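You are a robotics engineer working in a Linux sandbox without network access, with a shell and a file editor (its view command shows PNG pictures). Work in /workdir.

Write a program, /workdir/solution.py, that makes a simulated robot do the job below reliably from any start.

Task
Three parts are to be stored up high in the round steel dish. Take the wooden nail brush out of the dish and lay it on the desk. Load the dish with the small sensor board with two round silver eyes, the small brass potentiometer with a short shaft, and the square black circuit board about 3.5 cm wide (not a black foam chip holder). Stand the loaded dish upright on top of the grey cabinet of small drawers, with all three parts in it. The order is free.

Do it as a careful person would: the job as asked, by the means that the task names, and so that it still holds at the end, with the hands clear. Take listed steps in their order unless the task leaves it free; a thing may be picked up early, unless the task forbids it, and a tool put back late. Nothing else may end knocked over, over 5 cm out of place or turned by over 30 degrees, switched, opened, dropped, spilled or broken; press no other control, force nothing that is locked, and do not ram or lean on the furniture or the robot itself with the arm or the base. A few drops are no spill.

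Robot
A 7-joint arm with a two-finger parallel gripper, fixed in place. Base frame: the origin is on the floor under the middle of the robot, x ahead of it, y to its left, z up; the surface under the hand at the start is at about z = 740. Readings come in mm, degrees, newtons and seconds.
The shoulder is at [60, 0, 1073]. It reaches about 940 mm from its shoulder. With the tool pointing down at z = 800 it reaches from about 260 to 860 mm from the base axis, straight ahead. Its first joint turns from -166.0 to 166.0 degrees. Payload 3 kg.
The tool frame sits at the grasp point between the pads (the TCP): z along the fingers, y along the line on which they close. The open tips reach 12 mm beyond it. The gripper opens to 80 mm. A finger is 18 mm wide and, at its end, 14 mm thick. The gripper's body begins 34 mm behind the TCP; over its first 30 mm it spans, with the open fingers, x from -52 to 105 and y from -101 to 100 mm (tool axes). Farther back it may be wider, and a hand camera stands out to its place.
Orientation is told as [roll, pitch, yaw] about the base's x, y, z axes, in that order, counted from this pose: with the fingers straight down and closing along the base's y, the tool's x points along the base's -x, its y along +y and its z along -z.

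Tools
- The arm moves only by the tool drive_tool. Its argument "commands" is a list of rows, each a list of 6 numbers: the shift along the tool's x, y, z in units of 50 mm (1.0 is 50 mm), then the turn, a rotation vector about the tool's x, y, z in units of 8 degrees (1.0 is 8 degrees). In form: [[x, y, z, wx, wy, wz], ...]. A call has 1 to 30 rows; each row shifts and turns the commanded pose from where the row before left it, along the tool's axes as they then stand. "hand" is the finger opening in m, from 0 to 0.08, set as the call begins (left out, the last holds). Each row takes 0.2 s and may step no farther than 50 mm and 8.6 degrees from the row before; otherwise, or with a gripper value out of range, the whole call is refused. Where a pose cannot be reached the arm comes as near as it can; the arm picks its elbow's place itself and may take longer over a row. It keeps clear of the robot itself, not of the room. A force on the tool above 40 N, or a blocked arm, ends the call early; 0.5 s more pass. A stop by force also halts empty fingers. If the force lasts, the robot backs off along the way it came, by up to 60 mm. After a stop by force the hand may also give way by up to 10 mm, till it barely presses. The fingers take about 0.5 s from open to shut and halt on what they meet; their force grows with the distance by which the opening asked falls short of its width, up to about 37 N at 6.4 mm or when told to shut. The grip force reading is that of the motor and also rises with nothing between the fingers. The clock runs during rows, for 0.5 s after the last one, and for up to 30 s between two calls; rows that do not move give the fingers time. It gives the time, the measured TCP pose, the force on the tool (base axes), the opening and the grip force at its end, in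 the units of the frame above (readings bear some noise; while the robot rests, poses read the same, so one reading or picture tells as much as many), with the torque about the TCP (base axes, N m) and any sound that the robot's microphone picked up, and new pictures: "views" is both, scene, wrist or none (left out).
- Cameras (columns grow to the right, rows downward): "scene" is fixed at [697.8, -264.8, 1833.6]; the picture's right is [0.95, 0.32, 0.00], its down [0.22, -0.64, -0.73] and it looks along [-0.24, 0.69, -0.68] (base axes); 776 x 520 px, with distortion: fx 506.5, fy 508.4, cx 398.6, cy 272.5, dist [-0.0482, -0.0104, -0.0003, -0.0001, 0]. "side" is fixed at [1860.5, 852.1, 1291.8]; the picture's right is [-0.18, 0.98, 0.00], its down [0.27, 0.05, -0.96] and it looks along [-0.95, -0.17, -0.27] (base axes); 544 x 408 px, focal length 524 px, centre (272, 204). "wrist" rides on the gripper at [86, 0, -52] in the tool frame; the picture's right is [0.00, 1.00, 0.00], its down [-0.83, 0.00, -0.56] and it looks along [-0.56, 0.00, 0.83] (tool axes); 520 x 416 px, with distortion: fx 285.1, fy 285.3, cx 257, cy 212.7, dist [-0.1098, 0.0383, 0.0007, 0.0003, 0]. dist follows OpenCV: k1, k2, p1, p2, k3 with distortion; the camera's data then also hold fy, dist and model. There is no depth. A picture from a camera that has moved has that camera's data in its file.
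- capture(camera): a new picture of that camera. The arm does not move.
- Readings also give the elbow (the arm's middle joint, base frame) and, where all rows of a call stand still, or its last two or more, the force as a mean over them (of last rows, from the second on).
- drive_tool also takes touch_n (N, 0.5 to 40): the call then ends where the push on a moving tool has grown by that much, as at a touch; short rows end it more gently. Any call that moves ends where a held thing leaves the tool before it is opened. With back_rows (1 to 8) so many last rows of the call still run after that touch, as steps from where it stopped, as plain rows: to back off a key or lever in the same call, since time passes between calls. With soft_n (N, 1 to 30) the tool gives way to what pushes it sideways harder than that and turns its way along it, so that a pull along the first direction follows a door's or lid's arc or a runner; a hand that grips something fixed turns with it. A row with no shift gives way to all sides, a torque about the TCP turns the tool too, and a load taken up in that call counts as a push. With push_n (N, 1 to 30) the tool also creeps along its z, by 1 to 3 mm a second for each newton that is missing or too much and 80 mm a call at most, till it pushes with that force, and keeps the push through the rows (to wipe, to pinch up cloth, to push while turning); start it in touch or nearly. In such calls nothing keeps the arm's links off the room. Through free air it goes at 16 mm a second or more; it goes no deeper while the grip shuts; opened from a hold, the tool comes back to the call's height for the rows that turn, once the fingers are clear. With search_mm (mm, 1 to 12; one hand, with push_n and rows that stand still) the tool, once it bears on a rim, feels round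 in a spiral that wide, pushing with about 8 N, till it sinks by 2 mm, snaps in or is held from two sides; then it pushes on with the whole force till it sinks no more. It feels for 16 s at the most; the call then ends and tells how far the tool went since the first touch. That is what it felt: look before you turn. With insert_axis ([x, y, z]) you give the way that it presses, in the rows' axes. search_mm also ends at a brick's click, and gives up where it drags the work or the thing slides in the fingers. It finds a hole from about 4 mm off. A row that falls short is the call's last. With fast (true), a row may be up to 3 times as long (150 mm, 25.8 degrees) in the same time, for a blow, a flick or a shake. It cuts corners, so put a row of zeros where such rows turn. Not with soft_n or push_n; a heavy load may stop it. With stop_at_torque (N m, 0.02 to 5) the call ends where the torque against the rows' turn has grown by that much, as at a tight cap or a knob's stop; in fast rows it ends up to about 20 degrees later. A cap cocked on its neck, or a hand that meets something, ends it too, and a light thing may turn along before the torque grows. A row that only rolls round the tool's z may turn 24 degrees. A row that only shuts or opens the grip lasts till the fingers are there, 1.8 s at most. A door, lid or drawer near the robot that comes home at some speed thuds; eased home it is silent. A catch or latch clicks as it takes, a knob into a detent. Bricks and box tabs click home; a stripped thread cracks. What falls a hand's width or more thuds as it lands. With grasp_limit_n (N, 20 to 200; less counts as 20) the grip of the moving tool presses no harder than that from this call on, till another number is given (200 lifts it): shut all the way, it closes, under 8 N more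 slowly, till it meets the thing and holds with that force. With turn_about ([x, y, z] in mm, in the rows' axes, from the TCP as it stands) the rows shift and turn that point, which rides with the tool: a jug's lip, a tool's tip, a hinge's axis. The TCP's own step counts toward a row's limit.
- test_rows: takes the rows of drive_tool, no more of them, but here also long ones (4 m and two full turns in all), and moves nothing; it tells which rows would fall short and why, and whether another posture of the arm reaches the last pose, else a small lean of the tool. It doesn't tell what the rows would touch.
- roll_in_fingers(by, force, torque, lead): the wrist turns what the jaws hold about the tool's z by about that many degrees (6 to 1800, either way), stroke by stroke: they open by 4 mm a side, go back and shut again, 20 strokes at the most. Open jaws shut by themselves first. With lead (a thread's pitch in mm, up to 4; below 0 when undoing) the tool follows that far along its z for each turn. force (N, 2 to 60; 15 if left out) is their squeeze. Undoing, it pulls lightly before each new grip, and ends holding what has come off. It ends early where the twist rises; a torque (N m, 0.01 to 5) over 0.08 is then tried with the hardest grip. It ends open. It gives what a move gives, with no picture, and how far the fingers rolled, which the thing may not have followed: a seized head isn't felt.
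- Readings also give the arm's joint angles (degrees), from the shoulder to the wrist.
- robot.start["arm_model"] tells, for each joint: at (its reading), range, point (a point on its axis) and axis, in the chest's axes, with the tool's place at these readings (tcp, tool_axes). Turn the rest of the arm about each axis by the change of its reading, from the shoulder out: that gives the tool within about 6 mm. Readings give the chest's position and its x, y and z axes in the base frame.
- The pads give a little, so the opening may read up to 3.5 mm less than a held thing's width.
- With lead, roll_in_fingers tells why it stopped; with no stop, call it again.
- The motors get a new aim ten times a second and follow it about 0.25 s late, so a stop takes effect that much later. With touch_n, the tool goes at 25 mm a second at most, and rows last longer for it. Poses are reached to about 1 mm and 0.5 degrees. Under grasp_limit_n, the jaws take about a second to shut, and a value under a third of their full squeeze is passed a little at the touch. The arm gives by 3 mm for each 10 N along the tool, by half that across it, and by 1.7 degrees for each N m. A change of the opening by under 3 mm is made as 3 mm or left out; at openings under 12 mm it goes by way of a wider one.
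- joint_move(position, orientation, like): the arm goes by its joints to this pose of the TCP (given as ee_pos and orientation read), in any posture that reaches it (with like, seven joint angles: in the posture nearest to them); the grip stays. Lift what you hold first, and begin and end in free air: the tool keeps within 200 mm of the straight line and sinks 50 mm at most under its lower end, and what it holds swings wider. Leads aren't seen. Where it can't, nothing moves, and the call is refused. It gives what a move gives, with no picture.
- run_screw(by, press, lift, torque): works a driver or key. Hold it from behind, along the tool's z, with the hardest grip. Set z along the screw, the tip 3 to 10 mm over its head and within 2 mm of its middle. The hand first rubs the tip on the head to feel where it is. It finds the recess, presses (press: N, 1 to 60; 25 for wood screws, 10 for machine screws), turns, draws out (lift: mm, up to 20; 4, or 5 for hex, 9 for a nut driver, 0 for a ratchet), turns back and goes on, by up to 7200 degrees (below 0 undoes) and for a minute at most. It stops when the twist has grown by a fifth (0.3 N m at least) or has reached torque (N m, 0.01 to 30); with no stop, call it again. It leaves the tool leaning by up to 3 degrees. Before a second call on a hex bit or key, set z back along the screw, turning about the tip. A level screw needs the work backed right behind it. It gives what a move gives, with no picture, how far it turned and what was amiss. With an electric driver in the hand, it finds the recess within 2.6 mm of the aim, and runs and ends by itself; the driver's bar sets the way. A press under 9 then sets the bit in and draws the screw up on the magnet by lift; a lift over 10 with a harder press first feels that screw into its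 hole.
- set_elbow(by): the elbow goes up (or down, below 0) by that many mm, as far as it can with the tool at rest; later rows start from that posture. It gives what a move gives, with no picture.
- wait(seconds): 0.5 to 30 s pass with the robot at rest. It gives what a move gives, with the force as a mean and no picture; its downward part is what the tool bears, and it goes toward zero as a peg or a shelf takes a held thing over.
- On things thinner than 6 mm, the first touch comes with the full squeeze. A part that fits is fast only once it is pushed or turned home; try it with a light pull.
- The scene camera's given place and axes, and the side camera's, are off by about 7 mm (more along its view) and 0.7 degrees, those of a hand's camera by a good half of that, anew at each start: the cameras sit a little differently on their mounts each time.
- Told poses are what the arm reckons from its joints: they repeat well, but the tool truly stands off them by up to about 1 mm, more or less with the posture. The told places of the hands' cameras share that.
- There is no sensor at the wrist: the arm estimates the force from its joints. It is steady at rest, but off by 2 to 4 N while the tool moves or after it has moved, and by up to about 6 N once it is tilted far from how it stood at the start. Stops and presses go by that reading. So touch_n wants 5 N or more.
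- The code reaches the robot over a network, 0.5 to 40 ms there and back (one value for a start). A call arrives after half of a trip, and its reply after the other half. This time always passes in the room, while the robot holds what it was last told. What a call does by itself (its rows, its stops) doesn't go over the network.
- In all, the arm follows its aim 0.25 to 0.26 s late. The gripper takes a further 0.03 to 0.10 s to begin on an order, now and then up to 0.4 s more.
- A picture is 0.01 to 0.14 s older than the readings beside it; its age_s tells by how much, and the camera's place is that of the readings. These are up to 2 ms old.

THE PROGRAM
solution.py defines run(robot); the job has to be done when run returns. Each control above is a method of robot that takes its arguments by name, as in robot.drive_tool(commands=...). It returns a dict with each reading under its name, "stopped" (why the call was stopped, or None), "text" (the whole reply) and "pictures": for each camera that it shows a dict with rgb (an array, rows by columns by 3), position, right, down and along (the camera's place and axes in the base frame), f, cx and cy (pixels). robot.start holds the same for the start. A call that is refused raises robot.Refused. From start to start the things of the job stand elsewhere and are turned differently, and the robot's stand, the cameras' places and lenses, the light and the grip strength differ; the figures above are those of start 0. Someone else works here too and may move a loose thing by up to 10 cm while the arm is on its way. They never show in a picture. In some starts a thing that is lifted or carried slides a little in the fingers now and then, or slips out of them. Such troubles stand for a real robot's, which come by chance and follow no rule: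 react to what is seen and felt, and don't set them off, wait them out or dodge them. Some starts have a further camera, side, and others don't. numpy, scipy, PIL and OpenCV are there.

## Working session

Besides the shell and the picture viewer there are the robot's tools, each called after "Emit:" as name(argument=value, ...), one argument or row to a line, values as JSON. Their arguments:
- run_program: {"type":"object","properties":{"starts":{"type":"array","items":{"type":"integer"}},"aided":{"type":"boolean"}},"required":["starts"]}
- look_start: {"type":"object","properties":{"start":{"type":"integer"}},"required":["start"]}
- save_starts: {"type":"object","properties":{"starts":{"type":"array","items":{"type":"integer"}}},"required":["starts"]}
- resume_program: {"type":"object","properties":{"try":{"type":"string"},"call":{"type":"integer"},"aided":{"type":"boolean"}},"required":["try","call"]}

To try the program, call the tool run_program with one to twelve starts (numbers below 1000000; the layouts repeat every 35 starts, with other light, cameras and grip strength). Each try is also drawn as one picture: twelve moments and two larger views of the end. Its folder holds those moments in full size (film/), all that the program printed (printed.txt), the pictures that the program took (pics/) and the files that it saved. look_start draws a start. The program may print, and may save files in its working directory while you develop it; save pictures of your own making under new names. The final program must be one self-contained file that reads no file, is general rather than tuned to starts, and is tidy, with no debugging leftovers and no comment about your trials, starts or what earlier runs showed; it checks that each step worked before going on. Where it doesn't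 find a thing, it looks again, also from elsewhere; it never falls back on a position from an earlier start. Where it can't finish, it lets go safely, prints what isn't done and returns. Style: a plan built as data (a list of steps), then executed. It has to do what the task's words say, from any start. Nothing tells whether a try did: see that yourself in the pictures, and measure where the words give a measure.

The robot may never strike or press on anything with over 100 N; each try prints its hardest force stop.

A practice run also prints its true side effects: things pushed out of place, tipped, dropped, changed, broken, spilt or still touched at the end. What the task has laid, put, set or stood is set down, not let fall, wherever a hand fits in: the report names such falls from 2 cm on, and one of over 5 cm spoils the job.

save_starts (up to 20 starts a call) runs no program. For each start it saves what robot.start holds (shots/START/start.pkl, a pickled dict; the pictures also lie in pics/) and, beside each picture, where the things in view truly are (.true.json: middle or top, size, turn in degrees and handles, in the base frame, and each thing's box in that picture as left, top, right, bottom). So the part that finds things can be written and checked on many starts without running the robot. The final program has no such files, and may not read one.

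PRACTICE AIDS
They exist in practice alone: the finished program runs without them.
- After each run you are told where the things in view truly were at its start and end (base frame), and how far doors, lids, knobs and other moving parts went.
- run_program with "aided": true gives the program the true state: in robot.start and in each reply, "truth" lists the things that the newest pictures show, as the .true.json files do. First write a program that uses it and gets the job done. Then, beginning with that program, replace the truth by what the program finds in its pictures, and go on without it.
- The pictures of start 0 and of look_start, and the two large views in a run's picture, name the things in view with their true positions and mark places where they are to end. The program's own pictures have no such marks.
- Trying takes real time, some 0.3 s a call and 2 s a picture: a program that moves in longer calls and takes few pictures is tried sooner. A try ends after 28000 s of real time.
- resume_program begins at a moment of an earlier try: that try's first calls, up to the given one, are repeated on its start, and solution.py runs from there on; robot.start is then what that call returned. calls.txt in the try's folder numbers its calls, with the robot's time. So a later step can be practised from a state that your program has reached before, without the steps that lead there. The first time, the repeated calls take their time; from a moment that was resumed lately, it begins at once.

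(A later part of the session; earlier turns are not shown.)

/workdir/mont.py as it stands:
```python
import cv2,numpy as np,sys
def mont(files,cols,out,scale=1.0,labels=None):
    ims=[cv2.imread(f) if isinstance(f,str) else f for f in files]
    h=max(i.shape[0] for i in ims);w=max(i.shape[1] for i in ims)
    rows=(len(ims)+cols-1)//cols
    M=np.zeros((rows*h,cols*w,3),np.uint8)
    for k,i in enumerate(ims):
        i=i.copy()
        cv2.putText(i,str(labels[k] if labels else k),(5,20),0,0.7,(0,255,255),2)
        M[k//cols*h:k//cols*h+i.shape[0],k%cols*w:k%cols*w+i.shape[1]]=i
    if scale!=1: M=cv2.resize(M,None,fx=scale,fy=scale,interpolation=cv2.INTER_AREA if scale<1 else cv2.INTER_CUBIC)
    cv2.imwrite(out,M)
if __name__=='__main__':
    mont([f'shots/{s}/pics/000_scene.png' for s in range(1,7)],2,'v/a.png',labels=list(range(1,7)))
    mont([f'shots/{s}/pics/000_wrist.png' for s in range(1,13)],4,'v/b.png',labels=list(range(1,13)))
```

```bash
cd /workdir && sed -n 420,520p src/f_job.py; cat src/c_view.py src/d_desk.py
```

```text
                self.search(part)
            self.pick_up(part)
        rims, _, rim_costs = self.grasps(DISH)
        offsets = lattice(range(-32, 33, 8), range(-32, 33, 8), [FLOOR_HEIGHT])
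        offsets = offsets[np.hypot(*offsets[:, :2].T) < 35]
        places, opening = self.known[DISH].place + offsets, self.arm.width + 10
        spread = np.linalg.norm(places - rims[np.argmin(rim_costs), :3], axis=1) + np.linalg.norm(offsets, axis=1)
        pose, _ = self.carry_over(places, -spread / 25, opening, 65)
        pose = shifted(pose, self.confirm(DISH))
        footprint = self.BOWL.draw([in_base(pose, self.load_points) - self.known[DISH].place]) > 0.5
        self.set_down(pose, opening)
        if not self.has_gained(part):
            raise Trouble(f"the {part.name} is not to be seen in the dish")
        self.cover |= footprint

    def look_for_spills(self, dish):
        """If the dish has slipped over the desk, parts that have jumped out have to be loaded anew."""
        if dish not in self.clutter_before or self.known[dish].place[2] > DESK_Z:
            return
        self.locate(dish)
        self.cover = self.contents()
        self.survey()
        for part in PARTS:
            self.clutter_before[part] = self.clutter_before[dish]
            if self.inspect(part, self.known[dish].place) or self.follow_guesses(part):
                self.done.discard((Job.load, part))
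                raise Trouble(f"the {part.name} lies on the desk again")

    def shelve(self, dish):
        if not self.arm.holding:
            self.locate(dish)
            self.pick_up(dish)
        poses, costs = self.shelf_poses(np.sign(self.grasp[3]) * WALL_LEAN)
        pose = poses[self.go_to_best(shifted(poses, 40 * UP), costs)]
        self.set_down(pose, dish.play)
        self.known[dish] = self.left_under(pose)

    def check_shelf(self, dish):
        """The dish has to stand well within the cabinet's top, as full as it was."""
        if not self.is_still_there(dish):
            raise Trouble("the dish is not to be seen on the cabinet")
        if self.room_on_cabinet(self.known[dish].place) < FLOOR_RADIUS:
            self.done.discard((Job.shelve, dish))
            raise Trouble("the dish stands over the cabinet's edge")
        if self.BOWL.area(self.contents()) < 0.9 * sum(part.area for part in PARTS):
            raise Trouble("the parts are not all to be seen in the dish")

    def recover(self):
        """Note where a lost thing is to be looked for, and get clear."""
        if self.carried and not self.arm.holding:
            self.known[self.carried] = self.left_under(self.arm.pose)
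            self.done.discard((Job.look_for_spills, self.carried))
            self.carried = None
        self.arm.raise_elbow()
        self.arm.move(shifted(self.arm.pose, 30 * UP))

    def put_back(self):
        """Set a held thing down where it was taken from, or else where it is."""
        if self.arm.holding:
            with suppress(Trouble):
                self.go_to_best([shifted(self.grasp, 45 * UP)], [0])
            self.arm.feel(np.r_[self.arm.pose[:2], DESK_Z, self.arm.pose[3:]])
            self.let_go(self.arm.width + 15)


Step = namedtuple("Step", "words action thing")
PLAN = [
    Step("survey the desk", lambda job, _: job.survey(), None),
    Step("find the cabinet", Job.find_cabinet, CABINET),
    Step("lay the nail brush on the desk", Job.unload, BRUSH),
    *(Step(f"put the {part.name} in the dish", Job.load, part) for part in PARTS),
    Step("see that nothing is spilt", Job.look_for_spills, DISH),
    Step("stand the dish on the cabinet", Job.shelve, DISH),
    Step("check the dish on the cabinet", Job.check_shelf, DISH),
]
TRIES = 8


def run(robot):
    job, tries, failures = Job(robot), Counter(), (Trouble, robot.Refused)
    while left := [step for step in PLAN if (step.action, step.thing) not in job.done]:
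        step = left[0]
        if tries[step] == TRIES:
            with suppress(*failures):
                job.put_back()
            print("Not done: " + "; ".join(step.words for step in left) + ".")
            return
        tries[step] += 1
        try:
            step.action(job, step.thing)
            job.done.add((step.action, step.thing))
        except failures as trouble:
            print(f"Trying to {step.words}: {trouble}.")
            with suppress(*failures):
                job.recover()
    print("Done: the brush lies on the desk and the loaded dish stands on the cabinet.")


# ---------------------------------------------------------------- pictures

def colour_channels(rgb):
    """Warmth (red over blue), tint (green over the others) and brightness, all as logarithms."""
    log = np.log(blur(rgb, 0.7) + 8)
    red, green, blue = log.transpose(2, 0, 1)
    return np.dstack([red - blue, green - 0.55 * red - 0.45 * blue, log.mean(2)])


def wood_colour(rgb):
    """The colour channels of the desk: the commonest bright and warm colour in the picture."""
    pixels = colour_channels(rgb).reshape(-1, 3)
    pixels = pixels[np.abs(pixels[:, 1] - 0.035) < 0.06]
    votes, edges = np.histogram(pixels[:, 0], 65, (0.25, 0.9), weights=np.exp(2 * pixels[:, 2]))
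    warmth = edges[np.argmax(ndimage.gaussian_filter1d(votes, 4) * np.exp(5 * edges[1:]))]
    pixels = pixels[np.abs(pixels[:, 0] - warmth) < 0.06]
    return np.median(pixels[pixels[:, 2] > np.median(pixels[:, 2])], axis=0)


class View:
    """An undistorted picture with its camera, and what each pixel looks like."""

    BORDER = 20

    def __init__(self, picture, wood):
        axes = np.column_stack([picture[name] for name in ("right", "down", "along")])
        self.axes = Rotation.from_matrix(axes).as_matrix()
        self.place = np.array(picture["position"], float)
        lens = np.array([[picture["f"], 0, picture["cx"]], [0, picture.get("fy", picture["f"]), picture["cy"]],
                         [0, 0, 1.0]])
        self.lens = lens + [[0, 0, self.BORDER], [0, 0, self.BORDER], [0, 0, 0]]
        rows, cols = picture["rgb"].shape[:2]
        maps = cv2.initUndistortRectifyMap(lens, np.array(picture.get("dist", np.zeros(5)), float), None, self.lens,
                                           (cols + 2 * self.BORDER, rows + 2 * self.BORDER), cv2.CV_32FC1)
        self.rgb = cv2.remap(picture["rgb"], *maps, cv2.INTER_CUBIC, borderMode=cv2.BORDER_REPLICATE)
        self.seen = (cv2.remap(np.ones((rows, cols), np.float32), *maps, cv2.INTER_LINEAR) > 0.99).astype(np.float32)
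        self.colour, self.heeded = colour_channels(self.rgb), np.ones_like(self.seen)
        light = self.colour[..., 2]
        self.detail = blur(np.abs(blur(light, 0.6) - blur(light, 1.8)), 1.5)
        self.looks = self.classify(wood)

    def classify(self, wood):
        """Compare each pixel with the wood round about it, which follows shadows and sheen."""
        overall = change = self.colour - wood
        for tolerance in ([0.13, 0.05, 0.8], [0.09, 0.05, 0.5], [0.08, 0.05, 0.4]):
            bare = cv2.erode((np.abs(change) < tolerance).all(2).astype(np.float32), np.ones((7, 7)))
            weighted = np.dstack([self.colour * bare[..., None], bare])
            coarse = cv2.resize(weighted, None, fx=0.25, fy=0.25, interpolation=cv2.INTER_AREA)
            local = cv2.resize(blur(coarse, 3) + 0.03 * blur(coarse, 12), bare.shape[::-1])
            change = self.colour - (local[..., :3] + 0.001 * wood) / (local[..., 3:] + 0.001)
        warmth, tint, light = change.transpose(2, 0, 1)
        solid = np.maximum.reduce([ramp(-warmth, 0.07, 0.25), ramp(warmth, 0.12, 0.3), ramp(-light, 0.35, 0.85),
                                   ramp(np.abs(tint), 0.05, 0.11)])
        return {"solid": solid, "wood": 1 - solid, "lit wood": (1 - solid) * (overall[..., 2] > -0.55),
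                "brass": ramp(warmth, 0.08, 0.3) * ramp(tint, 0.0, 0.07), "rough": ramp(self.detail, 0.012, 0.045),
                "beech": ramp(overall[..., 0], -0.12, 0.33) * (1 - ramp(np.abs(overall[..., 1]), 0.07, 0.13))}

    def pixels(self, points):
        ray = (points - self.place) @ self.axes @ self.lens.T
        return ray[..., :2] / np.maximum(ray[..., 2:], 1e-3)

    def share_seen(self, points):
        return ndimage.map_coordinates(self.seen, self.pixels(points)[:, ::-1].T, order=0).mean()

    def hide(self, corners):
        """Leave out what lies behind this convex body."""
        outline = cv2.convexHull(self.pixels(corners).clip(-3000, 3000).astype(np.int32))
        cv2.fillConvexPoly(self.seen, outline, 0)

    def apart_from(self, mask):
        """The same view, in which bodies are matched without heeding these pixels."""
        view = copy.copy(self)
        view.heeded = 1 - mask
        return view

    def cast(self, points, z):
        """Where the points are seen against the level plane at z."""
        ray = points - self.place
        return self.place[:2] + ray[..., :2] * (z - self.place[2]) / ray[..., 2:]

    def warp(self, grid, z):
        """The homography from a grid's cells, at the height z, to the pixels."""
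        to_world = np.array([[grid.step, 0, grid.origin[0]], [0, grid.step, grid.origin[1]], [0, 0, z]])
        to_world[:, 2] -= self.place
        return self.lens @ self.axes.T @ to_world

    def flatten(self, image, grid, z):
        """The image as it falls on the level plane at z."""
        return cv2.warpPerspective(image, self.warp(grid, z), (grid.size, grid.size),
                                   flags=cv2.INTER_LINEAR | cv2.WARP_INVERSE_MAP)

    def raise_up(self, cells, grid, z):
        """Cells on the level plane at z, as they show in the picture."""
        return cv2.warpPerspective(cells.astype(np.float32), self.warp(grid, z), self.seen.shape[::-1])

    def edges(self, grid, z):
        """The colour's slope on the level plane at z: its square, and that as a vector with its angle doubled."""
        pixel = np.linalg.norm(self.place - np.r_[grid.middle, z]) / self.lens[0, 0] / grid.step
        flat = blur(self.flatten(blur(self.colour, min(1.0, 0.5 / pixel)), grid, z), max(0.8, 0.7 * pixel))
        dy, dx = np.array(np.gradient(flat, axis=(0, 1))) * max(1, pixel)
        return (dx * dx + dy * dy).sum(2), np.dstack([(dx * dx - dy * dy).sum(2), 2 * (dx * dy).sum(2)])


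def first_sight(robot):
    """The views of the start, each with the wood colour that it shows round about the place under the hand."""
    under, views = Grid(robot.start["ee_pos"], 260, 4.0), []
    for name in ("scene", "wrist"):
        view = View(robot.start["pictures"][name], np.zeros(3))
        view.looks = view.classify(wood_colour(view.flatten(view.rgb * view.seen[..., None], under, DESK_Z)))
        views.append(view)
    return views


def mount_shift(views, pose, opening):
    """How far the hand camera sits from its told place, in its own axes, judged by the two dark finger pads."""
    view, backlit = views[-1], np.max([view.colour[..., 2] for view in views], 0)
    pads = in_base(pose, [PAD_MIDDLE * (1, side, 1) + (0, side * opening / 2, 0) for side in (-1, 1)])
    across = []
    for col, row in np.rint(view.pixels(pads)).astype(int):
        window = backlit[row - 60:row + 61, col - 60:col + 61]
        dark = blur(ramp(np.percentile(window, 70) - window, 0.35, 0.6), 13)[30:-30, 30:-30]
        down, right = ndimage.center_of_mass(np.maximum(dark - 0.93 * dark.max(), 1e-9))
        ray = view.axes @ np.linalg.solve(view.lens, [col - 30 + right, row - 30 + down, 1])
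        across.append(np.eye(3) - np.outer(ray, ray) / (ray @ ray))
    place = np.linalg.solve(across[0] + across[1], across[0] @ pads[0] + across[1] @ pads[1])
    return ((place - view.place) @ view.axes).clip(-12, 12)


# ---------------------------------------------------------------- the desk and the room above it

def finger_points(opening, sides=(-1, 1)):
    """Points on the fingers, in the tool's frame."""
    return np.vstack([lattice((-9, 0, 9), side * (opening / 2 + np.linspace(inner, outer, 3)), [z]) for side in sides
                      for z, inner, outer in ((TIP, 0, 14), (-2, 0, 16), (-16, 4, 27), (-30, 10, 40))])


def hand_points(opening):
    """Points on the underside of the fingers, the gripper's body, its camera and the wrist."""
    return np.vstack([
        finger_points(opening),
        lattice(np.linspace(-27, 27, 4), np.linspace(-94, 94, 13), [-34]),
        lattice((-33, -11, 11, 33), (-101, 101), [-40]),
        lattice((-52, -40), (-22, 0, 22), [-42]),
        lattice((75, 94), (-22, 0, 22), [-46]), lattice([106], (-22, 0, 22), [-55]),
        110 * heading(np.arange(0, 360, 30.0)) - 140 * UP])


class Relief:
    """Heights over the desk, to judge how near a pose comes to things."""

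    MARGINS = (3, 8, 16)
    WEIGHTS = (0.3, 0.08, 0.02)

    def __init__(self, grid, heights):
        grown = [cv2.dilate(heights.astype(np.float32), disc(margin / grid.step)) for margin in self.MARGINS]
        self.grid, self.tops = grid, [np.where(layer > 0, DESK_Z + layer, -np.inf) for layer in grown]

    def crowding(self, points):
        """A cost for each set of points: 0 if all are well clear, high if any is inside something."""
        cells = self.grid.cells(points)
        depths = [top[cells] - points[..., 2] for top in self.tops]
        nearness = sum(weight * ramp(depth, -margin, 8).sum(-1)
                       for depth, margin, weight in zip(depths, self.MARGINS, self.WEIGHTS))
        return nearness + 3 * ramp(depths[0], 0, 8).max(-1)


def bare_wood(grid, views, share):
    """The largest stretch of the desk's plane that this share of the views shows as wood."""
    wood = sum(view.flatten(view.looks["lit wood"] * view.seen, grid, DESK_Z) for view in views)
    seen = sum(view.flatten(view.seen, grid, DESK_Z) for view in views)
    labels, count = ndimage.label(ndimage.binary_opening(wood > share * np.maximum(seen, 1), np.ones((9, 9))))
    if not count:
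        raise Trouble("the desk is not in sight")
    return labels == 1 + np.argmax(np.bincount(labels.ravel())[1:])


class Desk:
    """The desk's outline, and the space above it that the pictures have shown to be empty."""

    LEVELS = np.r_[np.arange(0, 72, 4), np.arange(80, 330, 20)].astype(float)
    LOW = LEVELS < 72

    def __init__(self, grid, views):
        self.grid = grid
        corners = cv2.boxPoints(cv2.minAreaRect(grid.points()[bare_wood(grid, views, 0.55)].astype(np.float32)))
        self.top = grid.draw([corners])
        self.middle = grid.draw([0.72 * corners + 0.28 * corners.mean(0)]) > 0.5
        self.core = cv2.erode(self.top, disc(2)) > 0.5
        self.inner = ndimage.distance_transform_edt(self.core) * grid.step > 45
        away, self.nearest = ndimage.distance_transform_edt(~self.core, return_indices=True)
        self.away = away * grid.step
        self.empty = np.zeros((len(self.LEVELS), grid.size, grid.size), bool)
        self.doubtful, self.votes_for_bare = np.zeros_like(self.empty), np.zeros_like(self.top)

    def carve(self, view):
        """All that lies on a line of sight to bare wood is empty; what lies beside the desk is disregarded."""
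        over = view.raise_up(self.core, self.grid, DESK_Z)
        view.looks["solid"] = over * view.looks["solid"] + 0.35 * (1 - over)
        wood = cv2.erode((view.looks["wood"] > 0.6) * view.seen, np.ones((2, 2)))
        self.votes_for_bare += view.flatten(wood - 0.6 * view.seen, self.grid, DESK_Z + 4)
        layers = np.dstack([wood, over * view.seen])
        for empty, doubtful, level in zip(self.empty, self.doubtful, DESK_Z + self.LEVELS):
            if level < view.place[2] - 40:
                flat = view.flatten(layers, self.grid, level) > 0.7
                empty |= flat[..., 0]
                doubtful |= flat[..., 1]

    def clear(self, sighting):
        """Take a thing of known shape out of the record of unknown ones."""
        footprint = self.grid.draw([sighting.corners()])
        self.empty[:, cv2.dilate(footprint, disc(2)) > 0.5] = True
        self.votes_for_bare[cv2.dilate(footprint, disc(4)) > 0.5] = 1

    def clutter(self):
        """The heights of unknown things, counting also flat ones that a single picture has missed."""
        return np.maximum(self.heights(), 8 * (self.core & (self.votes_for_bare < 0)))

    def covered(self, view, heights):
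        """The pixels in which things of these heights may show, or what lies beside the desk."""
        levels = self.LEVELS[DESK_Z + self.LEVELS < view.place[2] - 40]
        layers = [view.raise_up(heights > level, self.grid, DESK_Z + level) for level in levels]
        return np.maximum(cv2.dilate(np.max(layers, 0), disc(5)), view.raise_up(self.away > 8, self.grid, DESK_Z))

    def heights(self):
        """How high unknown things may stand or hang over each cell; beyond the edge, as high as at the edge."""
        tops = np.r_[self.LEVELS, self.LEVELS[-1]].astype(np.float32)
        standing = tops[np.cumprod(~self.empty, 0, dtype=np.uint8).sum(0)]
        hanging = ((self.doubtful & ~self.empty)[self.LOW] * tops[1:][self.LOW, None, None]).max(0)
        return np.maximum(standing, hanging * self.inner)[tuple(self.nearest)] * (self.away < 200)
```

```bash
cd /workdir && cat src/e_shapes.py; cat debug.py sab.py
```

```text
# ---------------------------------------------------------------- shapes and how they are found

def box(half_x, half_y, low, high):
    return lattice((-half_x, half_x), (-half_y, half_y), (low, high))


def post(radius, low, high, x=0.0, y=0.0):
    """An upright cylinder."""
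    ring = radius * heading(np.arange(0, 360, 20.0)) + (x, y, 0)
    return np.vstack([ring + low * UP, ring + high * UP])


def roller(radius, first, last, z):
    """A cylinder that lies along y."""
    return post(radius, first, last, y=z)[:, [0, 2, 1]]


@dataclass
class Sighting:
    """A shape's foot point and turn, and how well it fits the pictures there."""
    shape: "Shape"
    place: np.ndarray
    yaw: float
    score: float

    def corners(self):
        return self.shape.corners @ turn_z(self.yaw).T + self.place


def best_of(sightings):
    return max(sightings, key=lambda sighting: sighting.score, default=None)


class Shape:
    """Something to be matched against pictures, on level ground at a known height."""

    radius, height, period, guesses = 0.0, 0.0, 360, 1

    def fit(self, views, near, half, step, yaws):
        grid = Grid(near, half + self.radius + 12, step)
        scores = self.scores(views, grid, near[2], yaws)
        scores[:, np.abs(grid.points() - near[:2]).max(2) > half] = -1
        best = np.argmax(scores.max((1, 2)))
        return Sighting(self, np.r_[grid.best(scores[best]), near[2]], yaws[best], float(scores[best].max()))

    def find(self, views, near, half, allowed=lambda points: True):
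        """Sightings at allowed places within half of near, the best first."""
        grid = Grid(near, half + self.radius + 12, max(4.0, self.radius / 30))
        promise = self.promise(views, grid, near[2])
        wanted = promise == ndimage.maximum_filter(promise, 7)
        wanted[grid.cells(near)] = True
        wanted &= (np.abs(grid.points() - near[:2]).max(2) <= half) & allowed(grid.points())
        spots = grid.points()[wanted][np.argsort(-promise[wanted])[:self.guesses]]
        doubt = np.clip(self.radius / 2, 14, 24)
        found = [self.fit(views, np.r_[spot, near[2]], doubt, grid.step / 2, self.turns) for spot in spots]
        return sorted(found, key=lambda sighting: -sighting.score)

    def refine(self, views, rough):
        yaws = rough.yaw + np.linspace(-0.7, 0.7, 11) * self.period / len(self.turns)
        return self.fit(views, rough.place, 5, 0.5 + self.radius / 150, yaws)

    def identify(self, views, rough):
        """The exact fit, with all doubts about a rough one settled."""
        return self.refine(views, rough)

    def search(self, views, near, half, least_score):
        """Exact fits within half of near that are good enough."""
        found = [self.identify(views, rough) for rough in self.find(views, near, half)[:2]]
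        return [fit for fit in found if fit.score >= least_score]


class Body(Shape):
    """Convex pieces, matched by their silhouettes; each layer is (weight, look, pieces)."""

    def __init__(self, period, *layers):
        self.period, self.turns, self.guesses = period, np.arange(0, period, 12.0), 8
        self.layers = layers
        self.corners = np.vstack([piece for _, _, pieces in layers for piece in pieces])
        self.radius, self.height = np.hypot(*self.corners[:, :2].T).max(), self.corners[:, 2].max()

    def promise(self, views, grid, ground):
        """High where a blob of the right size and look lies."""
        level, size = ground + self.height / 2, self.radius / grid.step
        total, count = 0.0, 0.2
        for view in views:
            look = view.heeded * sum(weight * view.looks[name] for weight, name, _ in self.layers)
            look, seen = view.flatten(look, grid, level), view.flatten(view.seen, grid, level)
            seen *= np.linalg.norm(grid.points() - view.place[:2], axis=2) < 1.2 * (view.place[2] - level)
            total += seen * (blur(look, 0.4 * size) - 1.3 * blur(look, 1.1 * size))
            count += seen
        return total / count

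    @staticmethod
    def mean_over(patch, look):
        """The mean look over the heeded cells of the patch, wherever it is laid; lower where few are heeded."""
        means = signal.fftconvolve(look, patch[::-1, ::-1, None] / patch.sum(), "same", axes=(0, 1))
        return means[..., 0] / np.maximum(means[..., 1], 0.7)

    def scores(self, views, grid, ground, yaws):
        """In the nearest view: the look inside the silhouette less that in a band round it."""
        level, centre = ground + self.height / 2, np.r_[grid.middle, ground]
        views = [view for view in views if view.share_seen(centre + post(0.8 * self.radius, 0, self.height)) > 0.9]
        scores = np.zeros((len(yaws), grid.size, grid.size), np.float32)
        if not views:
            return scores
        view = min(views, key=lambda view: np.linalg.norm(view.place - centre))
        patch = Grid(centre, self.radius + 0.6 * self.height + 6, grid.step)
        for weight, name, pieces in self.layers:
            look = view.flatten(np.dstack([view.looks[name] * view.heeded, view.heeded]), grid, level)
            for score, yaw in zip(scores, yaws):
                inside = patch.draw([view.cast(piece @ turn_z(yaw).T + centre, level) for piece in pieces])
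                round_it = cv2.dilate(inside, disc(4.5 / grid.step)) - inside
                score += weight * (self.mean_over(inside, look) - self.mean_over(round_it, look))
        return scores


class Board(Body):
    """The nearly square circuit board: wider than a foam chip holder, and not bare round a single chip."""

    FOAM = Body(180, (1, "solid", [box(13, 17, 0, 8)]))

    def identify(self, views, rough):
        """Its rows of components run along its x; they tell its turn better than its sides do."""
        turned = [replace(rough, yaw=rough.yaw + quarter) for quarter in (0, 90)]
        grid = Grid(rough.place, 12, 0.7)
        strength, direction = views[-1].edges(grid, rough.place[2] + 6)
        grain = (direction / (strength[..., None] + 0.1 ** 2)).mean((0, 1))
        best = max((self.refine(views, guess) for guess in turned),
                   key=lambda fit: fit.score - 0.5 * grain @ heading(2 * fit.yaw)[:2])
        foam = best_of(self.FOAM.refine(views, guess) for guess in turned)
        is_board = best.score > foam.score - 0.02 and self.speck_spread(views[-1], best.place) > 4.6
        return best if is_board else replace(best, score=0.0)

    @staticmethod
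    def speck_spread(view, place):
        """How far the bright specks on it spread, in the direction where that is least."""
        grid = Grid(place, 24, 0.5)
        light = blur(view.flatten(view.colour[..., 2].copy(), grid, place[2] + 6), 0.8)
        specks = ramp(cv2.morphologyEx(light, cv2.MORPH_TOPHAT, disc(5)), 0.08, 0.2)
        on_it = np.linalg.norm(grid.points() - place[:2], axis=2) < 15
        return np.sqrt(np.linalg.eigvalsh(np.cov(grid.points()[on_it].T, aweights=specks[on_it] + 1e-4))[0])


class Outline(Shape):
    """A level, closed line at a height, matched by the edges along it and, if it is plain, by their lack within."""

    def __init__(self, period, height, corners, plain):
        self.period, self.turns, self.guesses = period, np.arange(0, period, 4.0), 4
        self.height, self.corners, self.plain = height, corners, plain
        self.radius = np.hypot(*corners[:, :2].T).max()
        sides = np.roll(corners, -1, 0) - corners
        self.points = np.vstack([corner + np.arange(0, 1, 1 / np.linalg.norm(side))[:, None] * side
                                 for corner, side in zip(corners, sides)])

    def promise(self, views, grid, ground):
        return self.scores(views, grid, ground, self.turns).max(0)

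    def scores(self, views, grid, ground, yaws):
        level, total, count = ground + self.height, 0.0, 0.1
        for view in views:
            strength, direction = view.edges(grid, level)
            busy = np.maximum(strength / (strength + 0.05 ** 2), view.flatten(view.looks["wood"], grid, level))
            seen = cv2.erode(view.flatten(view.seen, grid, level), np.ones((5, 5)))[..., None]
            total += seen * np.dstack([direction / (strength[..., None] + 0.02 ** 2), busy])
            count += seen
        along_x, along_diagonal, busy = cv2.split(((total + (0, 0, 0.03)) / count).astype(np.float32))
        patch, scores = Grid((0, 0), self.radius + 4, grid.step), []
        for yaw in yaws:
            points = self.points @ turn_z(yaw).T
            dx, dy, _ = (np.roll(points, -1, 0) - points).T
            line = np.zeros((patch.size, patch.size, 3), np.float32)
            np.add.at(line, patch.cells(points), -heading(2 * np.degrees(np.arctan2(dy, dx))) / len(points))
            within = patch.draw([0.85 * points])
            scores.append(cv2.filter2D(along_x, -1, line[..., 0]) + cv2.filter2D(along_diagonal, -1, line[..., 1])
                          - (cv2.filter2D(busy, -1, within / within.sum()) if self.plain else 0))
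        return np.array(scores)


# ---------------------------------------------------------------- the things of the job

@dataclass(frozen=True)
class Thing:
    """How a thing is told and taken.

    It has to fit its shape with least_score, or after a fall one of the fallen shapes with fallen_score.
    It is best seen from slant off the vertical: steel glares when it is seen from straight above.
    The fingers close along its y if they can. They open by play more than it is wide, and by pins more on each side
    where they close along its x. Their tips go to tip_height over its foot, or to leeway above that, and must end
    between the two widths. If it swings down in them, it reaches to hang below the TCP. Lying flat, it covers area.
    """
    name: str
    shape: Shape
    least_score: float
    fallen: tuple = ()
    fallen_score: float = 0.0
    slant: float = 0.0
    play: float = 16.0
    pins: float = 0.0
    thin: bool = False
    tip_height: float = 0.0
    leeway: float = 5.0
    widths: tuple = ()
    hang: float = 0.0
    area: float = 0.0


RIM_RADIUS, RIM_HEIGHT, FLOOR_RADIUS, FLOOR_HEIGHT, WALL_LEAN = 74.0, 42.0, 58.0, 14.0, 20.0
RIM_GRIP = (RIM_RADIUS - 3.7, RIM_HEIGHT - 7.5)
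BRUSH_WOOD = np.vstack([post(10, 0, 12, x, y) for x in (-37, 37) for y in (-8, 8)])
BRUSH_ON_BACK = Body(180, (0.15, "beech", [BRUSH_WOOD]), (0.75, "rough", [box(38, 12, 19, 34)]))
BRUSH_ON_SIDES = [Body(180, (0.9, "beech", [box(45, 9, 6, 35) - (0, 8 * side, 0)]),
                       (0.3, "rough", [box(39, 7, 8, 32) + (0, 10 * side, 0)])) for side in (-1, 1)]
SENSOR_PIECES = [box(10, 22.5, 0, 3), post(8, 0, 14, y=-13.3), post(8, 0, 14, y=13.3)]
BOARD_PIECES = [box(16, 17, 0, 2), box(12, 9, 0, 8)]
POT_PIECES = [roller(8.3, -10.5, -2.5, 8.3), roller(3.3, -2.5, 10.5, 8)]

CABINET = Thing("cabinet", Outline(180, 300, box(200, 80, 0, 0)[[0, 2, 6, 4]], plain=True), 0.42)
DISH = Thing("dish", Outline(1, RIM_HEIGHT, RIM_RADIUS * heading(np.arange(0, 360, 6.0)), plain=False), 0.55,
             slant=28, play=26, widths=(1, 8))
BRUSH = Thing("nail brush", Body(180, (1, "beech", [BRUSH_WOOD + 22 * UP])), 0.21, (BRUSH_ON_BACK, *BRUSH_ON_SIDES),
              0.34, play=22, tip_height=12, leeway=12, widths=(24, 44), hang=90)
SENSOR = Thing("sensor board", Body(180, (1, "solid", SENSOR_PIECES)), 0.66,
               (Body(180, (0.46, "solid", SENSOR_PIECES)),), 0.23, pins=7, tip_height=1.5, widths=(10, 48), area=900)
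BOARD = Thing("black board", Board(180, (1, "solid", BOARD_PIECES)), 0.68,
              (Body(180, (0.4, "solid", BOARD_PIECES)),), 0.22, thin=True, tip_height=-5, leeway=10, widths=(14, 37),
              area=1050)
POT = Thing("potentiometer", Body(360, (0.6, "solid", POT_PIECES), (0.4, "brass", POT_PIECES[:1])), 0.48,
            (Body(360, (0.46, "solid", POT_PIECES)),), 0.28, pins=9, tip_height=2, widths=(6, 26), area=220)
PARTS = (SENSOR, BOARD, POT)


# ---- development logging (not part of the final program)
import pickle, time
_LOG, _REC = [], []
def _say(job, *a): _LOG.append('%6.1f ' % job.arm.reply['t'] + ' '.join(str(x) for x in a))
def _r(x, n=0): return np.round(x, n).tolist() if n else np.rint(x).astype(int).tolist()
def _wrap(cls, name, fmt):
    f = getattr(cls, name)
    def g(self, *a, **k):
        try: out = f(self, *a, **k)
        except Exception as e:
            _say(_J[0], name, 'RAISED', repr(e), _r(_J[0].arm.pose), _r(_J[0].arm.reply['joint angles']), _J[0].arm.reply.get('stopped')); raise
        m = fmt(self, out, *a, **k)
        if m: _say(_J[0], name, m)
        return out
    setattr(cls, name, g)
_J = []
_S = lambda s: None if s is None else (_r(s.place), round(float(s.yaw)), round(s.score, 2)) + tuple(f'F{i}' for t in (BRUSH,) + PARTS for i, f in enumerate(t.fallen) if f is s.shape)
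_wrap(Workplace, 'spot', lambda j, o, t, *a: f'{t.name} {_S(o)}')
_wrap(Workplace, 'confirm', lambda j, o, t: f'{t.name} {_r(o,1)} {_S(j.known[t])}')
_wrap(Workplace, 'guesses', lambda j, o, t, *a: f'{t.name} {[_r(p[:2]) for p in o]}')
_wrap(Workplace, 'contents', lambda j, o: (_REC.append(('cover', len(_PICS) - 1, j.known[DISH].place, o)), f'{o.sum()*4} new {(o & ~ndimage.binary_dilation(j.cover, disc(2))).sum()*4}')[1])
_wrap(Workplace, 'go_to_best', lambda j, o, p, c, **k: f'{_r(j.arm.pose)} cost {c[o]:.1f} q {_r(j.arm.reply["joint angles"])}')
_wrap(Workplace, 'route_to', lambda j, o, *a: 'NONE' if o is None else f'via {[_r(p[:3]) for p in o[:-1]]}' if len(o) > 1 else '')
_wrap(Workplace, 'survey', lambda j, o: f'mount {_r(j.mount,1)}')
_wrap(Arm, 'feel', lambda a, o, p: f'{o} at {_r(a.pose[:3],1)} aim {_r(p[:3],1)} F {a.reply["ft_force"]} w {a.width}')
_wrap(Arm, 'set_fingers', lambda a, o, w: f'{w:.0f} -> {a.width}')
_wrap(Arm, 'can_follow', lambda a, o, p: '' if o else 'NO')
_wrap(Job, 'lay_over', lambda j, o: f'{_r(j.arm.pose)} F {j.arm.reply["ft_force"]} w {j.arm.width}')
_wrap(Arm, 'move', lambda *a, **k: '')
_wrap(Job, 'grasps', lambda j, o, t: (_REC.append(('grasp', len(_PICS) - 1, t.name, j.known[t].place, j.reliefs(without=t)[0].tops[0].astype(np.float16), o[0][np.argmin(o[2])], o[1][np.argmin(o[2])], o[2].min())), '')[1])
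_PICS = []
_wrap(Workplace, 'picture', lambda j, o: (_PICS.append((o, j.arm.holding)), f'#{len(_PICS)-1}')[1])
_init = Job.__init__
def _init2(self, robot): _init(self, robot); _J.append(self)
Job.__init__ = _init2
_run = run
class _Spy:
    def __init__(self, robot): self._r = robot
    def __getattr__(self, name):
        f = getattr(self._r, name)
        if name not in ('drive_tool', 'set_elbow', 'joint_move'): return f
        def g(**k):
            o = f(**k)
            if o['stopped'] and not ('touch_n' in k and 'as was asked' in o['stopped']) or 'thud' in o['text'] or 'sound' in o['text']:
                _LOG.append('%6.1f STOP %s %s | %s' % (o['t'], name, {a: b for a, b in k.items() if a != 'commands'}, (o['stopped'] or '')[:90] + ' | ' + ' '.join(l for l in o['text'].splitlines() if 'thud' in l or 'sound' in l)[:90]))
            return o
        return g
def run(robot):
    robot = _Spy(robot)
    t = time.process_time()
    try: _run(robot)
    finally:
        j = _J[0]; _LOG.append('cpu %.0f' % (time.process_time() - t))
        open('log.txt', 'w').write('\n'.join(_LOG) + '\n')
        pickle.dump(dict(pics=_PICS, rec=_REC, wood=j.wood, mount=j.mount, start=dict(robot.start)), open('data.pkl', 'wb'))

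# ---- development only: mishaps of my own making, to exercise the recovery
_pick = Job.pick_up
_seen = set()
def _drop(job, thing, tilt, up=0):
    a = job.arm
    a.move(shifted(a.pose, up * UP) + [0, 0, 0, tilt[0], tilt[1], 0])
    a.set_fingers(OPEN if thing is not DISH else 30); a.move(shifted(a.pose, 30 * UP * (thing is DISH))); a.set_fingers(0)
    _say(job, 'SABOTAGE drop', thing.name, _r(a.pose))
    raise Trouble('dropped on purpose')
def _pick2(job, thing):
    rng = np.random.default_rng(int(abs(job.robot.start['ee_pos'][0]) * 10) + len(_seen))
    mode = MODES.get(thing.name) if thing not in _seen else None
    if mode == 'hang':
        top = Job.top_grasps
        def off(thing, s):
            p, o, c = top(thing, s); p[:, :3] += axes_of(p)[..., 0] * 30; return p, o, c
        Job.top_grasps = staticmethod(off)
    try: _pick(job, thing)
    finally:
        if mode == 'hang': Job.top_grasps = staticmethod(top)
    _seen.add(thing)
    if mode == 'hang':
        a = job.arm; w = a.width
        a.drive([Arm.REST] * 8, hand=(w + 0.6) / 1000); a.drive([Arm.REST] * 4, hand=0.0)
        job.load_points = job.load_points - [job.load_points[0, 0], 0, 0]
        _say(job, 'SABOTAGE hang', a.width); job.picture()
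    if mode == 'drop':
        _drop(job, thing, rng.uniform(-35, 35, 2) * (1, 0.3) if thing is not DISH else (0, 0), 10 if thing in PARTS else 0)
    if mode == 'away':
        job.carry_over(*job.free_places(), 60, 100); _drop(job, thing, (rng.choice([-40, 40]), 0))
Job.pick_up = _pick2
_set = Job.set_down
def _set2(job, pose, opening):
    if job.carried is DISH and MODES.get('dish') == 'shelf':
        MODES['dish'] = None
        job.arm.move(shifted(pose, 18 * UP)); _drop(job, DISH, (0, 0))
    _set(job, pose, opening)
Job.set_down = _set2
```

```bash
cd /workdir && cat lg.sh; ./lg.sh 034_start120 "go_to_best\|RAISED\|spot\|feel" | sed -n 30,90p | cut -c1-170; ls | head -80
```

```text
#!/bin/sh
# compact log: lg.sh run [from-pattern]
awk '/ picture /{printf " %s",$3; next}{printf "\n%s",$0}' runs/$1/log.txt | sed -e 's/go_to_best/go/' -e 's/, /,/g' -e 's/set_fingers/grip/' -e 's/Trouble//' -e 's/^ *//' | sed -n "/${2:-mount}/,\$p" | cut -c1-175
162.6 spot dish ([202,392,740],0,0.78)
162.6 contents 72 new 72
167.4 go [352,404,933,0,24,155] cost 0.3 q [-84,-5,143,137,-33,41,-70] #18
167.4 spot nail brush ([418,387,740],159,0.41)
174.5 go [418,386,822,0,0,159] cost 0.0 q [-113,-23,162,131,16,28,-123]
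176.1 grip 58 -> 58.0 #19
176.1 confirm RAISED ('the nail brush is no longer where it was') [418,386,822,0,0,159] [-113,-23,161,131,16,28,-123] None
183.4 go [249,375,967,0,6,160] cost 0.2 q [-98,14,162,150,-15,43,-84] #20
183.4 spot dish ([201,392,740],-1,0.78)
183.4 contents 68 new 68
188.2 go [358,415,934,0,24,156] cost 0.2 q [-79,-7,138,135,-30,41,-73] #21
188.2 spot nail brush ([390,475,740],156,0.3)
195.5 go [328,494,933,0,24,163] cost 0.3 q [-76,-16,141,126,-22,40,-80] #22
195.5 spot nail brush ([390,475,740],158,0.35)
208.9 go [389,475,822,0,0,-22] cost 8.6 q [-100,-30,156,120,22,34,63]
210.1 grip 58 -> 58.0 #23
210.1 confirm nail brush [-2.8,0.0,0.0] ([387,475,740],158,0.36)
219.5 feel False at [387.1,474.9,764.5] aim [386.8,475.0,764.0] F [-0.6,0.3,1.0] w 58.0
220.9 grip 0 -> 35.7
228.6 go [412,377,831,0,0,-22] cost -5.9 q [-109,-21,158,134,17,28,57] #24
235.9 feel True at [413.2,376.4,764.8] aim [412.2,375.9,752.5] F [0.1,-0.5,1.1] w 35.7
238.2 grip 58 -> 57.5 #25
239.9 confirm nail brush [-0.5,0.8,0.0] ([412,377,740],158,0.37)
239.9 guesses sensor board [[620,360],[224,552],[180,552],[678,318]]
246.1 go [680,336,882,0,24,-21] cost 0.2 q [-142,-55,156,64,35,85,32] #26
246.1 spot sensor board ([613,359,740],142,0.89)
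254.1 go [614,360,812,0,0,142] cost 0.0 q [-127,-42,158,100,23,41,-123]
255.2 grip 61 -> 60.7 #27
255.2 confirm sensor board [2.7,-0.7,0.0] ([616,359,740],141,0.86)
263.1 feel False at [616.1,359.1,753.9] aim [616.0,358.6,753.5] F [-1.1,0.2,0.6] w 60.7
264.5 grip 0 -> 40.7
269.3 grip 80 -> 79.8
272.0 grip 0 -> 0.0
272.0 SABOTAGE drop sensor board [616,358,808,-34,6,140]
278.7 go [573,403,840,0,24,141] cost 1.6 q [-117,-38,157,106,-17,37,-82] #28
278.7 spot sensor board ([633,358,740],82,0.9)
284.2 go [634,359,810,0,0,82] cost 0.2 q [-126,-46,154,95,26,45,-66]
285.8 grip 61 -> 61.1 #29
285.8 confirm sensor board [-1.3,0.0,0.0] ([632,358,740],82,0.81)
293.7 feel False at [632.0,358.8,752.9] aim [632.1,358.5,753.5] F [-1.0,0.4,1.9] w 61.1
295.1 grip 0 -> 43.9
301.5 STOP drive_tool {} | stopped in row 7: the held thing left the tool; the commanded pose is now the measured one | 
301.5 move RAISED ('it slipped out of the fingers') [496,405,808,0,0,88] [-97,-41,140,115,42,39,-73] stopped in row 7: the held thing left the tool; the commanded pose is
301.5 go RAISED ('it slipped out of the fingers') [496,405,808,0,0,88] [-97,-41,140,115,42,39,-73] stopped in row 7: the held thing left the tool; the commanded pose is n
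306.9 go [488,469,880,0,24,97] cost 0.3 q [-108,-40,156,92,-2,68,-45] #30
306.9 spot sensor board ([533,395,740],86,0.89)
310.9 go [533,395,812,0,0,86] cost 0.0 q [-113,-38,152,111,28,38,-64]
312.4 grip 61 -> 61.3 #31
312.4 confirm sensor board [-1.3,0.0,0.0] ([532,395,740],87,0.81)
320.4 feel False at [531.2,394.3,753.6] aim [531.8,394.9,753.5] F [0.0,-0.2,1.1] w 61.3
321.8 grip 0 -> 43.7
323.4 route_to via [[531,394,833],[200,378,833]]
335.3 go [201,378,832,0,10,87] cost -3.1 q [-64,-12,137,149,10,32,-23] #32
335.3 confirm dish [3.0,0.0,0.0] ([204,392,740],-18,0.61)
342.5 feel True at [202.8,377.4,769.6] aim [203.5,377.7,755.5] F [0.1,0.8,1.1] w 43.7
344.8 grip 54 -> 53.8
349.9 go [202,341,967,0,6,88] cost 0.0 q [-95,20,163,155,-10,50,-12] #33
349.9 spot dish ([202,390,740],0,0.8)
349.9 contents 1788 new 1788
349.9 guesses black board [[740,678],[700,678],[678,318],[42,624]]
358.0 go [685,623,864,0,30,225] cost 2.5 q [-125,-72,160,47,27,34,-190] #34
base.py
cache.pkl
collect.py
debug.py
e1.py
e2.py
e3.py
e4.py
e5.py
e6.py
e7.py
e8.py
ex.sh
exp1.py
foam.pkl
fp0.txt
fp1.txt
fresh.pkl
glare.npy
kin.py
lg.sh
lib.py
mk.sh
mks.sh
mont.py
p.out
pics
r.pkl
replay.py
runs
sab.py
shots
solution.py
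src
src_019
src_026
src_032
start0
sub.py
t1.py
t10.py
t11.py
t12.py
t13.py
t14.py
t15.py
t16.py
t17.py
t18.py
t19.py
t2.py
t20.py
t21.py
t22.py
t23.py
t24.py
t25.py
t26.py
t27.out
t27.py
t28.py
t29.py
t3.py
t30.py
t31.py
t32.out
t32.py
t33.py
t34.py
t35.py
t4.py
t5.py
t6.py
t7.py
t8.py
t9.py
tab.py
v
var.pkl
```

```bash
cd /workdir && ./lg.sh 034_start120 "guesses black" | sed -n 1,75p | cut -c1-150; cat replay.py lib.py; ls shots | tr '\n' ' '
```

```text
349.9 guesses black board [[740,678],[700,678],[678,318],[42,624]]
358.0 go [685,623,864,0,30,225] cost 2.5 q [-125,-72,160,47,27,34,-190] #34
358.0 spot black board None
361.4 go [673,611,984,0,30,225] cost 1.0 q [-119,-56,153,60,31,40,-193] #35
361.4 spot black board None
364.7 go [654,630,925,0,24,227] cost 1.5 q [-121,-63,156,52,26,45,-190] #36
364.7 spot black board None
368.6 go [608,627,1066,0,30,209] cost 2.0 q [-112,-44,154,69,10,43,-162] #37
368.6 spot black board None
373.8 go [613,328,873,0,24,171] cost 0.6 q [-119,-30,150,120,-9,16,-126] #38
373.8 spot black board ([677,318,740],84,0.88)
379.9 go [676,319,805,0,0,84] cost 0.0 q [-131,-49,154,90,27,47,-72]
381.1 grip 50 -> 49.8 #39
381.1 confirm black board [-1.3,-0.7,0.0] ([675,317,740],84,0.86)
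388.9 feel True at [676.2,317.9,752.3] aim [675.3,317.2,747.0] F [-0.6,-0.5,0.9] w 49.8
390.3 grip 0 -> 32.8
399.1 STOP drive_tool {} | stopped in row 24: the held thing left the tool; the commanded pose is now the measured on | 
399.1 move RAISED ('it slipped out of the fingers') [254,425,827,0,0,84] [-61,-23,132,141,38,28,-46] stopped in row 24: the held thing left the tool; 
399.1 go RAISED ('it slipped out of the fingers') [254,425,827,0,0,84] [-61,-23,132,141,38,28,-46] stopped in row 24: the held thing left the tool; th
404.5 go [261,488,872,0,24,83] cost 0.2 q [-80,-29,147,113,10,66,-22] #40
404.5 spot black board ([272,451,740],153,0.33,'F0')
409.8 go [280,459,806,0,5,48] cost 6.4 q [-97,-24,162,131,17,32,4]
411.4 grip 56 -> 55.9 #41
411.4 confirm black board [3.3,4.0,0.0] ([276,455,740],155,0.51)
417.3 feel True at [275.3,456.0,794.8] aim [272.6,459.0,747.7] F [-0.3,-0.7,4.4] w 56.1
423.1 go [333,428,832,0,24,-25] cost 1.5 q [-99,-24,152,128,50,48,39] #42
423.1 spot black board ([270,453,740],62,0.32,'F0')
423.1 route_to via [[333,428,832],[270,453,832]]
438.2 go [270,453,805,0,0,227] cost 7.7 q [-90,-23,158,136,21,24,-177]
439.5 grip 64 -> 63.8 #43
439.5 confirm black board [-2.7,-3.3,0.0] ([268,449,740],63,0.57)
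446.7 feel True at [267.6,449.0,768.3] aim [274.1,446.1,749.4] F [-1.2,-0.4,1.5] w 64.0
452.5 go [197,482,866,0,30,156] cost 1.1 q [-75,-18,157,131,-31,46,-50] #44
452.5 spot black board ([274,451,740],62,0.32,'F0')
458.8 go [280,473,805,0,15,76] cost 9.9 q [-97,-29,163,121,8,46,-16]
460.1 grip 57 -> 56.9 #45
460.1 confirm black board [-1.3,4.0,0.0] ([272,455,740],62,0.5)
466.1 feel True at [267.4,438.6,768.0] aim [269.5,443.7,748.9] F [-1.6,-0.9,1.7] w 56.9
472.5 go [324,512,866,0,30,47] cost 1.2 q [-99,-40,155,94,20,81,1] #46
472.5 spot black board ([270,449,740],63,0.31,'F0')
476.5 go [274,454,805,0,5,48] cost 13.9 q [-85,-26,152,132,26,33,-3]
477.9 grip 71 -> 71.0 #47
477.9 confirm RAISED ('the black board is no longer where it was') [274,454,805,0,5,48] [-85,-26,152,132,26,33,-3] None
483.0 go [306,487,879,0,18,47] cost 0.8 q [-94,-26,154,113,18,62,3] #48
483.0 spot black board ([272,451,740],63,0.25,'F0')
489.3 go [272,452,804,0,0,138] cost 16.0 q [-86,-24,154,136,27,24,-93]
490.6 grip 56 -> 55.9 #49
490.6 confirm black board [-2.0,5.3,0.0] ([270,457,740],69,0.58)
496.4 feel True at [269.4,457.7,767.8] aim [267.7,461.0,748.4] F [-0.2,-0.3,2.0] w 55.9
498.5 route_to via [[269,457,832],[239,512,832]]
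506.1 go [239,512,831,0,24,119] cost 1.6 q [-84,-31,158,115,-7,54,-39] #50
506.1 spot black board ([272,451,740],63,0.27,'F0')
512.8 go [284,454,806,0,5,18] cost 16.5 q [-82,-27,148,131,34,33,20]
514.2 grip 63 -> 63.0 #51
514.2 confirm black board [-2.6,11.9,0.0] ([270,463,740],53,0.29)
524.1 feel True at [252.4,440.2,795.7] aim [262.0,452.5,749.4] F [-2.1,-0.8,4.9] w 63.0
525.8 route_to via [[252,439,925],[212,430,925]]
532.7 go [211,429,925,0,24,210] cost 1.5 q [-86,5,155,152,-53,21,-92] #52
532.7 spot black board ([272,454,740],63,0.25,'F0')
540.0 go [277,477,805,0,15,78] cost 16.8 q [-93,-30,159,120,10,47,-19]
541.2 grip 64 -> 63.0 #53
541.2 confirm black board [0.7,0.7,0.0] ([273,455,740],63,0.39)
547.4 feel True at [269.2,438.4,768.1] aim [270.6,442.9,748.9] F [-0.6,-1.0,1.5] w 63.0
cpu 137
import re,ast
from lib import *
def replay(run,ks,fn):
    """Rebuild the job's knowledge from the log; call fn(G,j,k,view) at the pictures ks (None = all)."""
    G,j,d=fake_job(run); T={t.name:t for t in (G['CABINET'],G['DISH'],G['BRUSH'])+G['PARTS']}
    L=open(f'runs/{run}/log.txt').read().splitlines(); last=None; nsv=0; pics=[]; insv=set()
    for l in L:
        m=re.search(r'picture #(\d+)',l)
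        if m: pics.append(int(m.group(1)))
        elif 'survey mount' in l: insv|=set(pics[-8:])
    pics=[]
    for l in L:
        m=re.search(r'picture #(\d+)',l); mm=re.search(r'(spot|confirm) ([a-z ]+?) (?:\[.*?\] )?(\(\[.*\))',l)
        if m:
            k=int(m.group(1)); pics.append(k)
            if ks is not None and k>max(ks): break
            p,held=d['pics'][k]
            if k in insv or held: continue
            v=j.view_from(*p); j.desk.carve(v); j.recent=[v]
            if ks is None or k in ks: fn(G,j,k,v)
        elif 'survey mount' in l:
            nsv+=1
            if nsv>1:
                j.overview=[j.view_from(*d['pics'][k][0]) for k in pics[-8:]]; j.desk=G['Desk'](j.grid,j.overview)
                for v in j.overview: j.desk.carve(v)
                for s in j.known.values(): j.desk.clear(s)
                if ks is None or pics[-1] in ks: fn(G,j,pics[-1],None)
        elif mm:
            t=T[mm.group(2)]; s=ast.literal_eval(mm.group(3)); last=t
            j.note(t,G['Sighting'](t.shape if len(s)<4 else t.fallen[int(s[3][1:])],np.array(s[0],float),s[1],s[2]))
        elif 'set_fingers 0 ->' in l and last in j.known and float(l.split('->')[1])>1:
            j.clutter_before.pop(last,None); j.clutter_before[last]=j.desk.clutter(); j.known.pop(last); last=None
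import glob,pickle,time,sys
exec(''.join(open(f).read() for f in sorted(glob.glob('/workdir/src/[a-e]_*.py'))))
from mont import mont
def data(s,run='007'):
    return pickle.load(open(f'/workdir/runs/{run}_start{s}/data.pkl','rb'))
def bgr(x): return np.ascontiguousarray(x[...,::-1])
def grey(x,lo=0,hi=1): return cv2.cvtColor((ramp(x,lo,hi)*255).astype(np.uint8),cv2.COLOR_GRAY2BGR)
def load(s,run='007'):
    d=data(s,run); L=d['log']; wood=wood_colour(np.vstack([l['pic']['rgb'] for l in L[:5]])); vs=[View(l['pic'],wood) for l in L]
    e=mount_shift(vs[:5],L[4]['pose'],L[4]['width'])
    for v,l in zip(vs,L):
        v.place=v.place+v.axes@e; v.name=l['name']; v.pose=l['pose']
        for side in (-1,1): v.hide(in_base(l['pose'],finger_points(l['width'],[side])*[1.3,1,1]))
    K=Kinematics(d['start']); desk=Desk(Grid(K.shoulder,REACH+140,4.0),vs[:5])
    for v in vs: desk.carve(v)
    d['desk']=desk
    return d,vs,e
def inframe(v,img,c,yaw,z,half,step):
    g=Grid(c,half*1.42,step); f=v.flatten(img,g,z); n=g.size//2
    M=cv2.getRotationMatrix2D((n,n),yaw,1); f=cv2.warpAffine(f,M,(g.size,g.size)); k=int(half/step)
    return f[n-k:n+k+1,n-k:n+k+1]
def views_of(run):
    d=pickle.load(open(f'/workdir/runs/{run}/data.pkl','rb')); out=[]
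    for (pic,pose,w),held in d['pics']:
        v=View(pic,d['wood']); v.place=v.place+v.axes@d['mount']; v.pose=pose
        for side in (-1,1): v.hide(in_base(pose,finger_points(w,[side])*(1.4,1,1)))
        out.append(v)
    return d,out
def fake_job(run,n=6,patch=None):
    G={}; exec(''.join(open(f).read() for f in sorted(glob.glob('/workdir/src/[a-z]_*.py'))),G)
    if patch: patch(G)
    d=pickle.load(open(f'/workdir/runs/{run}/data.pkl','rb'))
    class R: start=d['start']
    j=G['Job'](R); j.wood,j.mount=d['wood'],d['mount']
    j.overview=[j.view_from(*p) for p,h in d['pics'][:n]]; j.desk=G['Desk'](j.grid,j.overview[:6])
    for v in j.overview: j.desk.carve(v)
    p=d['pics'][n-1][0]; j.arm.reply=dict(ee_pos=list(p[1][:3]),orientation=list(p[1][3:]),width=p[2])
    return G,j,d
def some_views(run,ks):
    d=pickle.load(open(f'/workdir/runs/{run}/data.pkl','rb')); out={}
    for k in ks:
        (pic,pose,w),held=d['pics'][k]; v=View(pic,d['wood']); v.place=v.place+v.axes@d['mount']; v.pose=pose; out[k]=v
    return out
0 1 10 11 12 13 14 15 16 17 18 19 2 20 21 22 23 24 25 26 27 28 29 3 30 31 32 33 34 35 36 37 38 39 4 40 41 42 43 44 45 46 47 48 49 5 50 51 52 53 54 55 56 57 58 59 6 7 8 9 
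```

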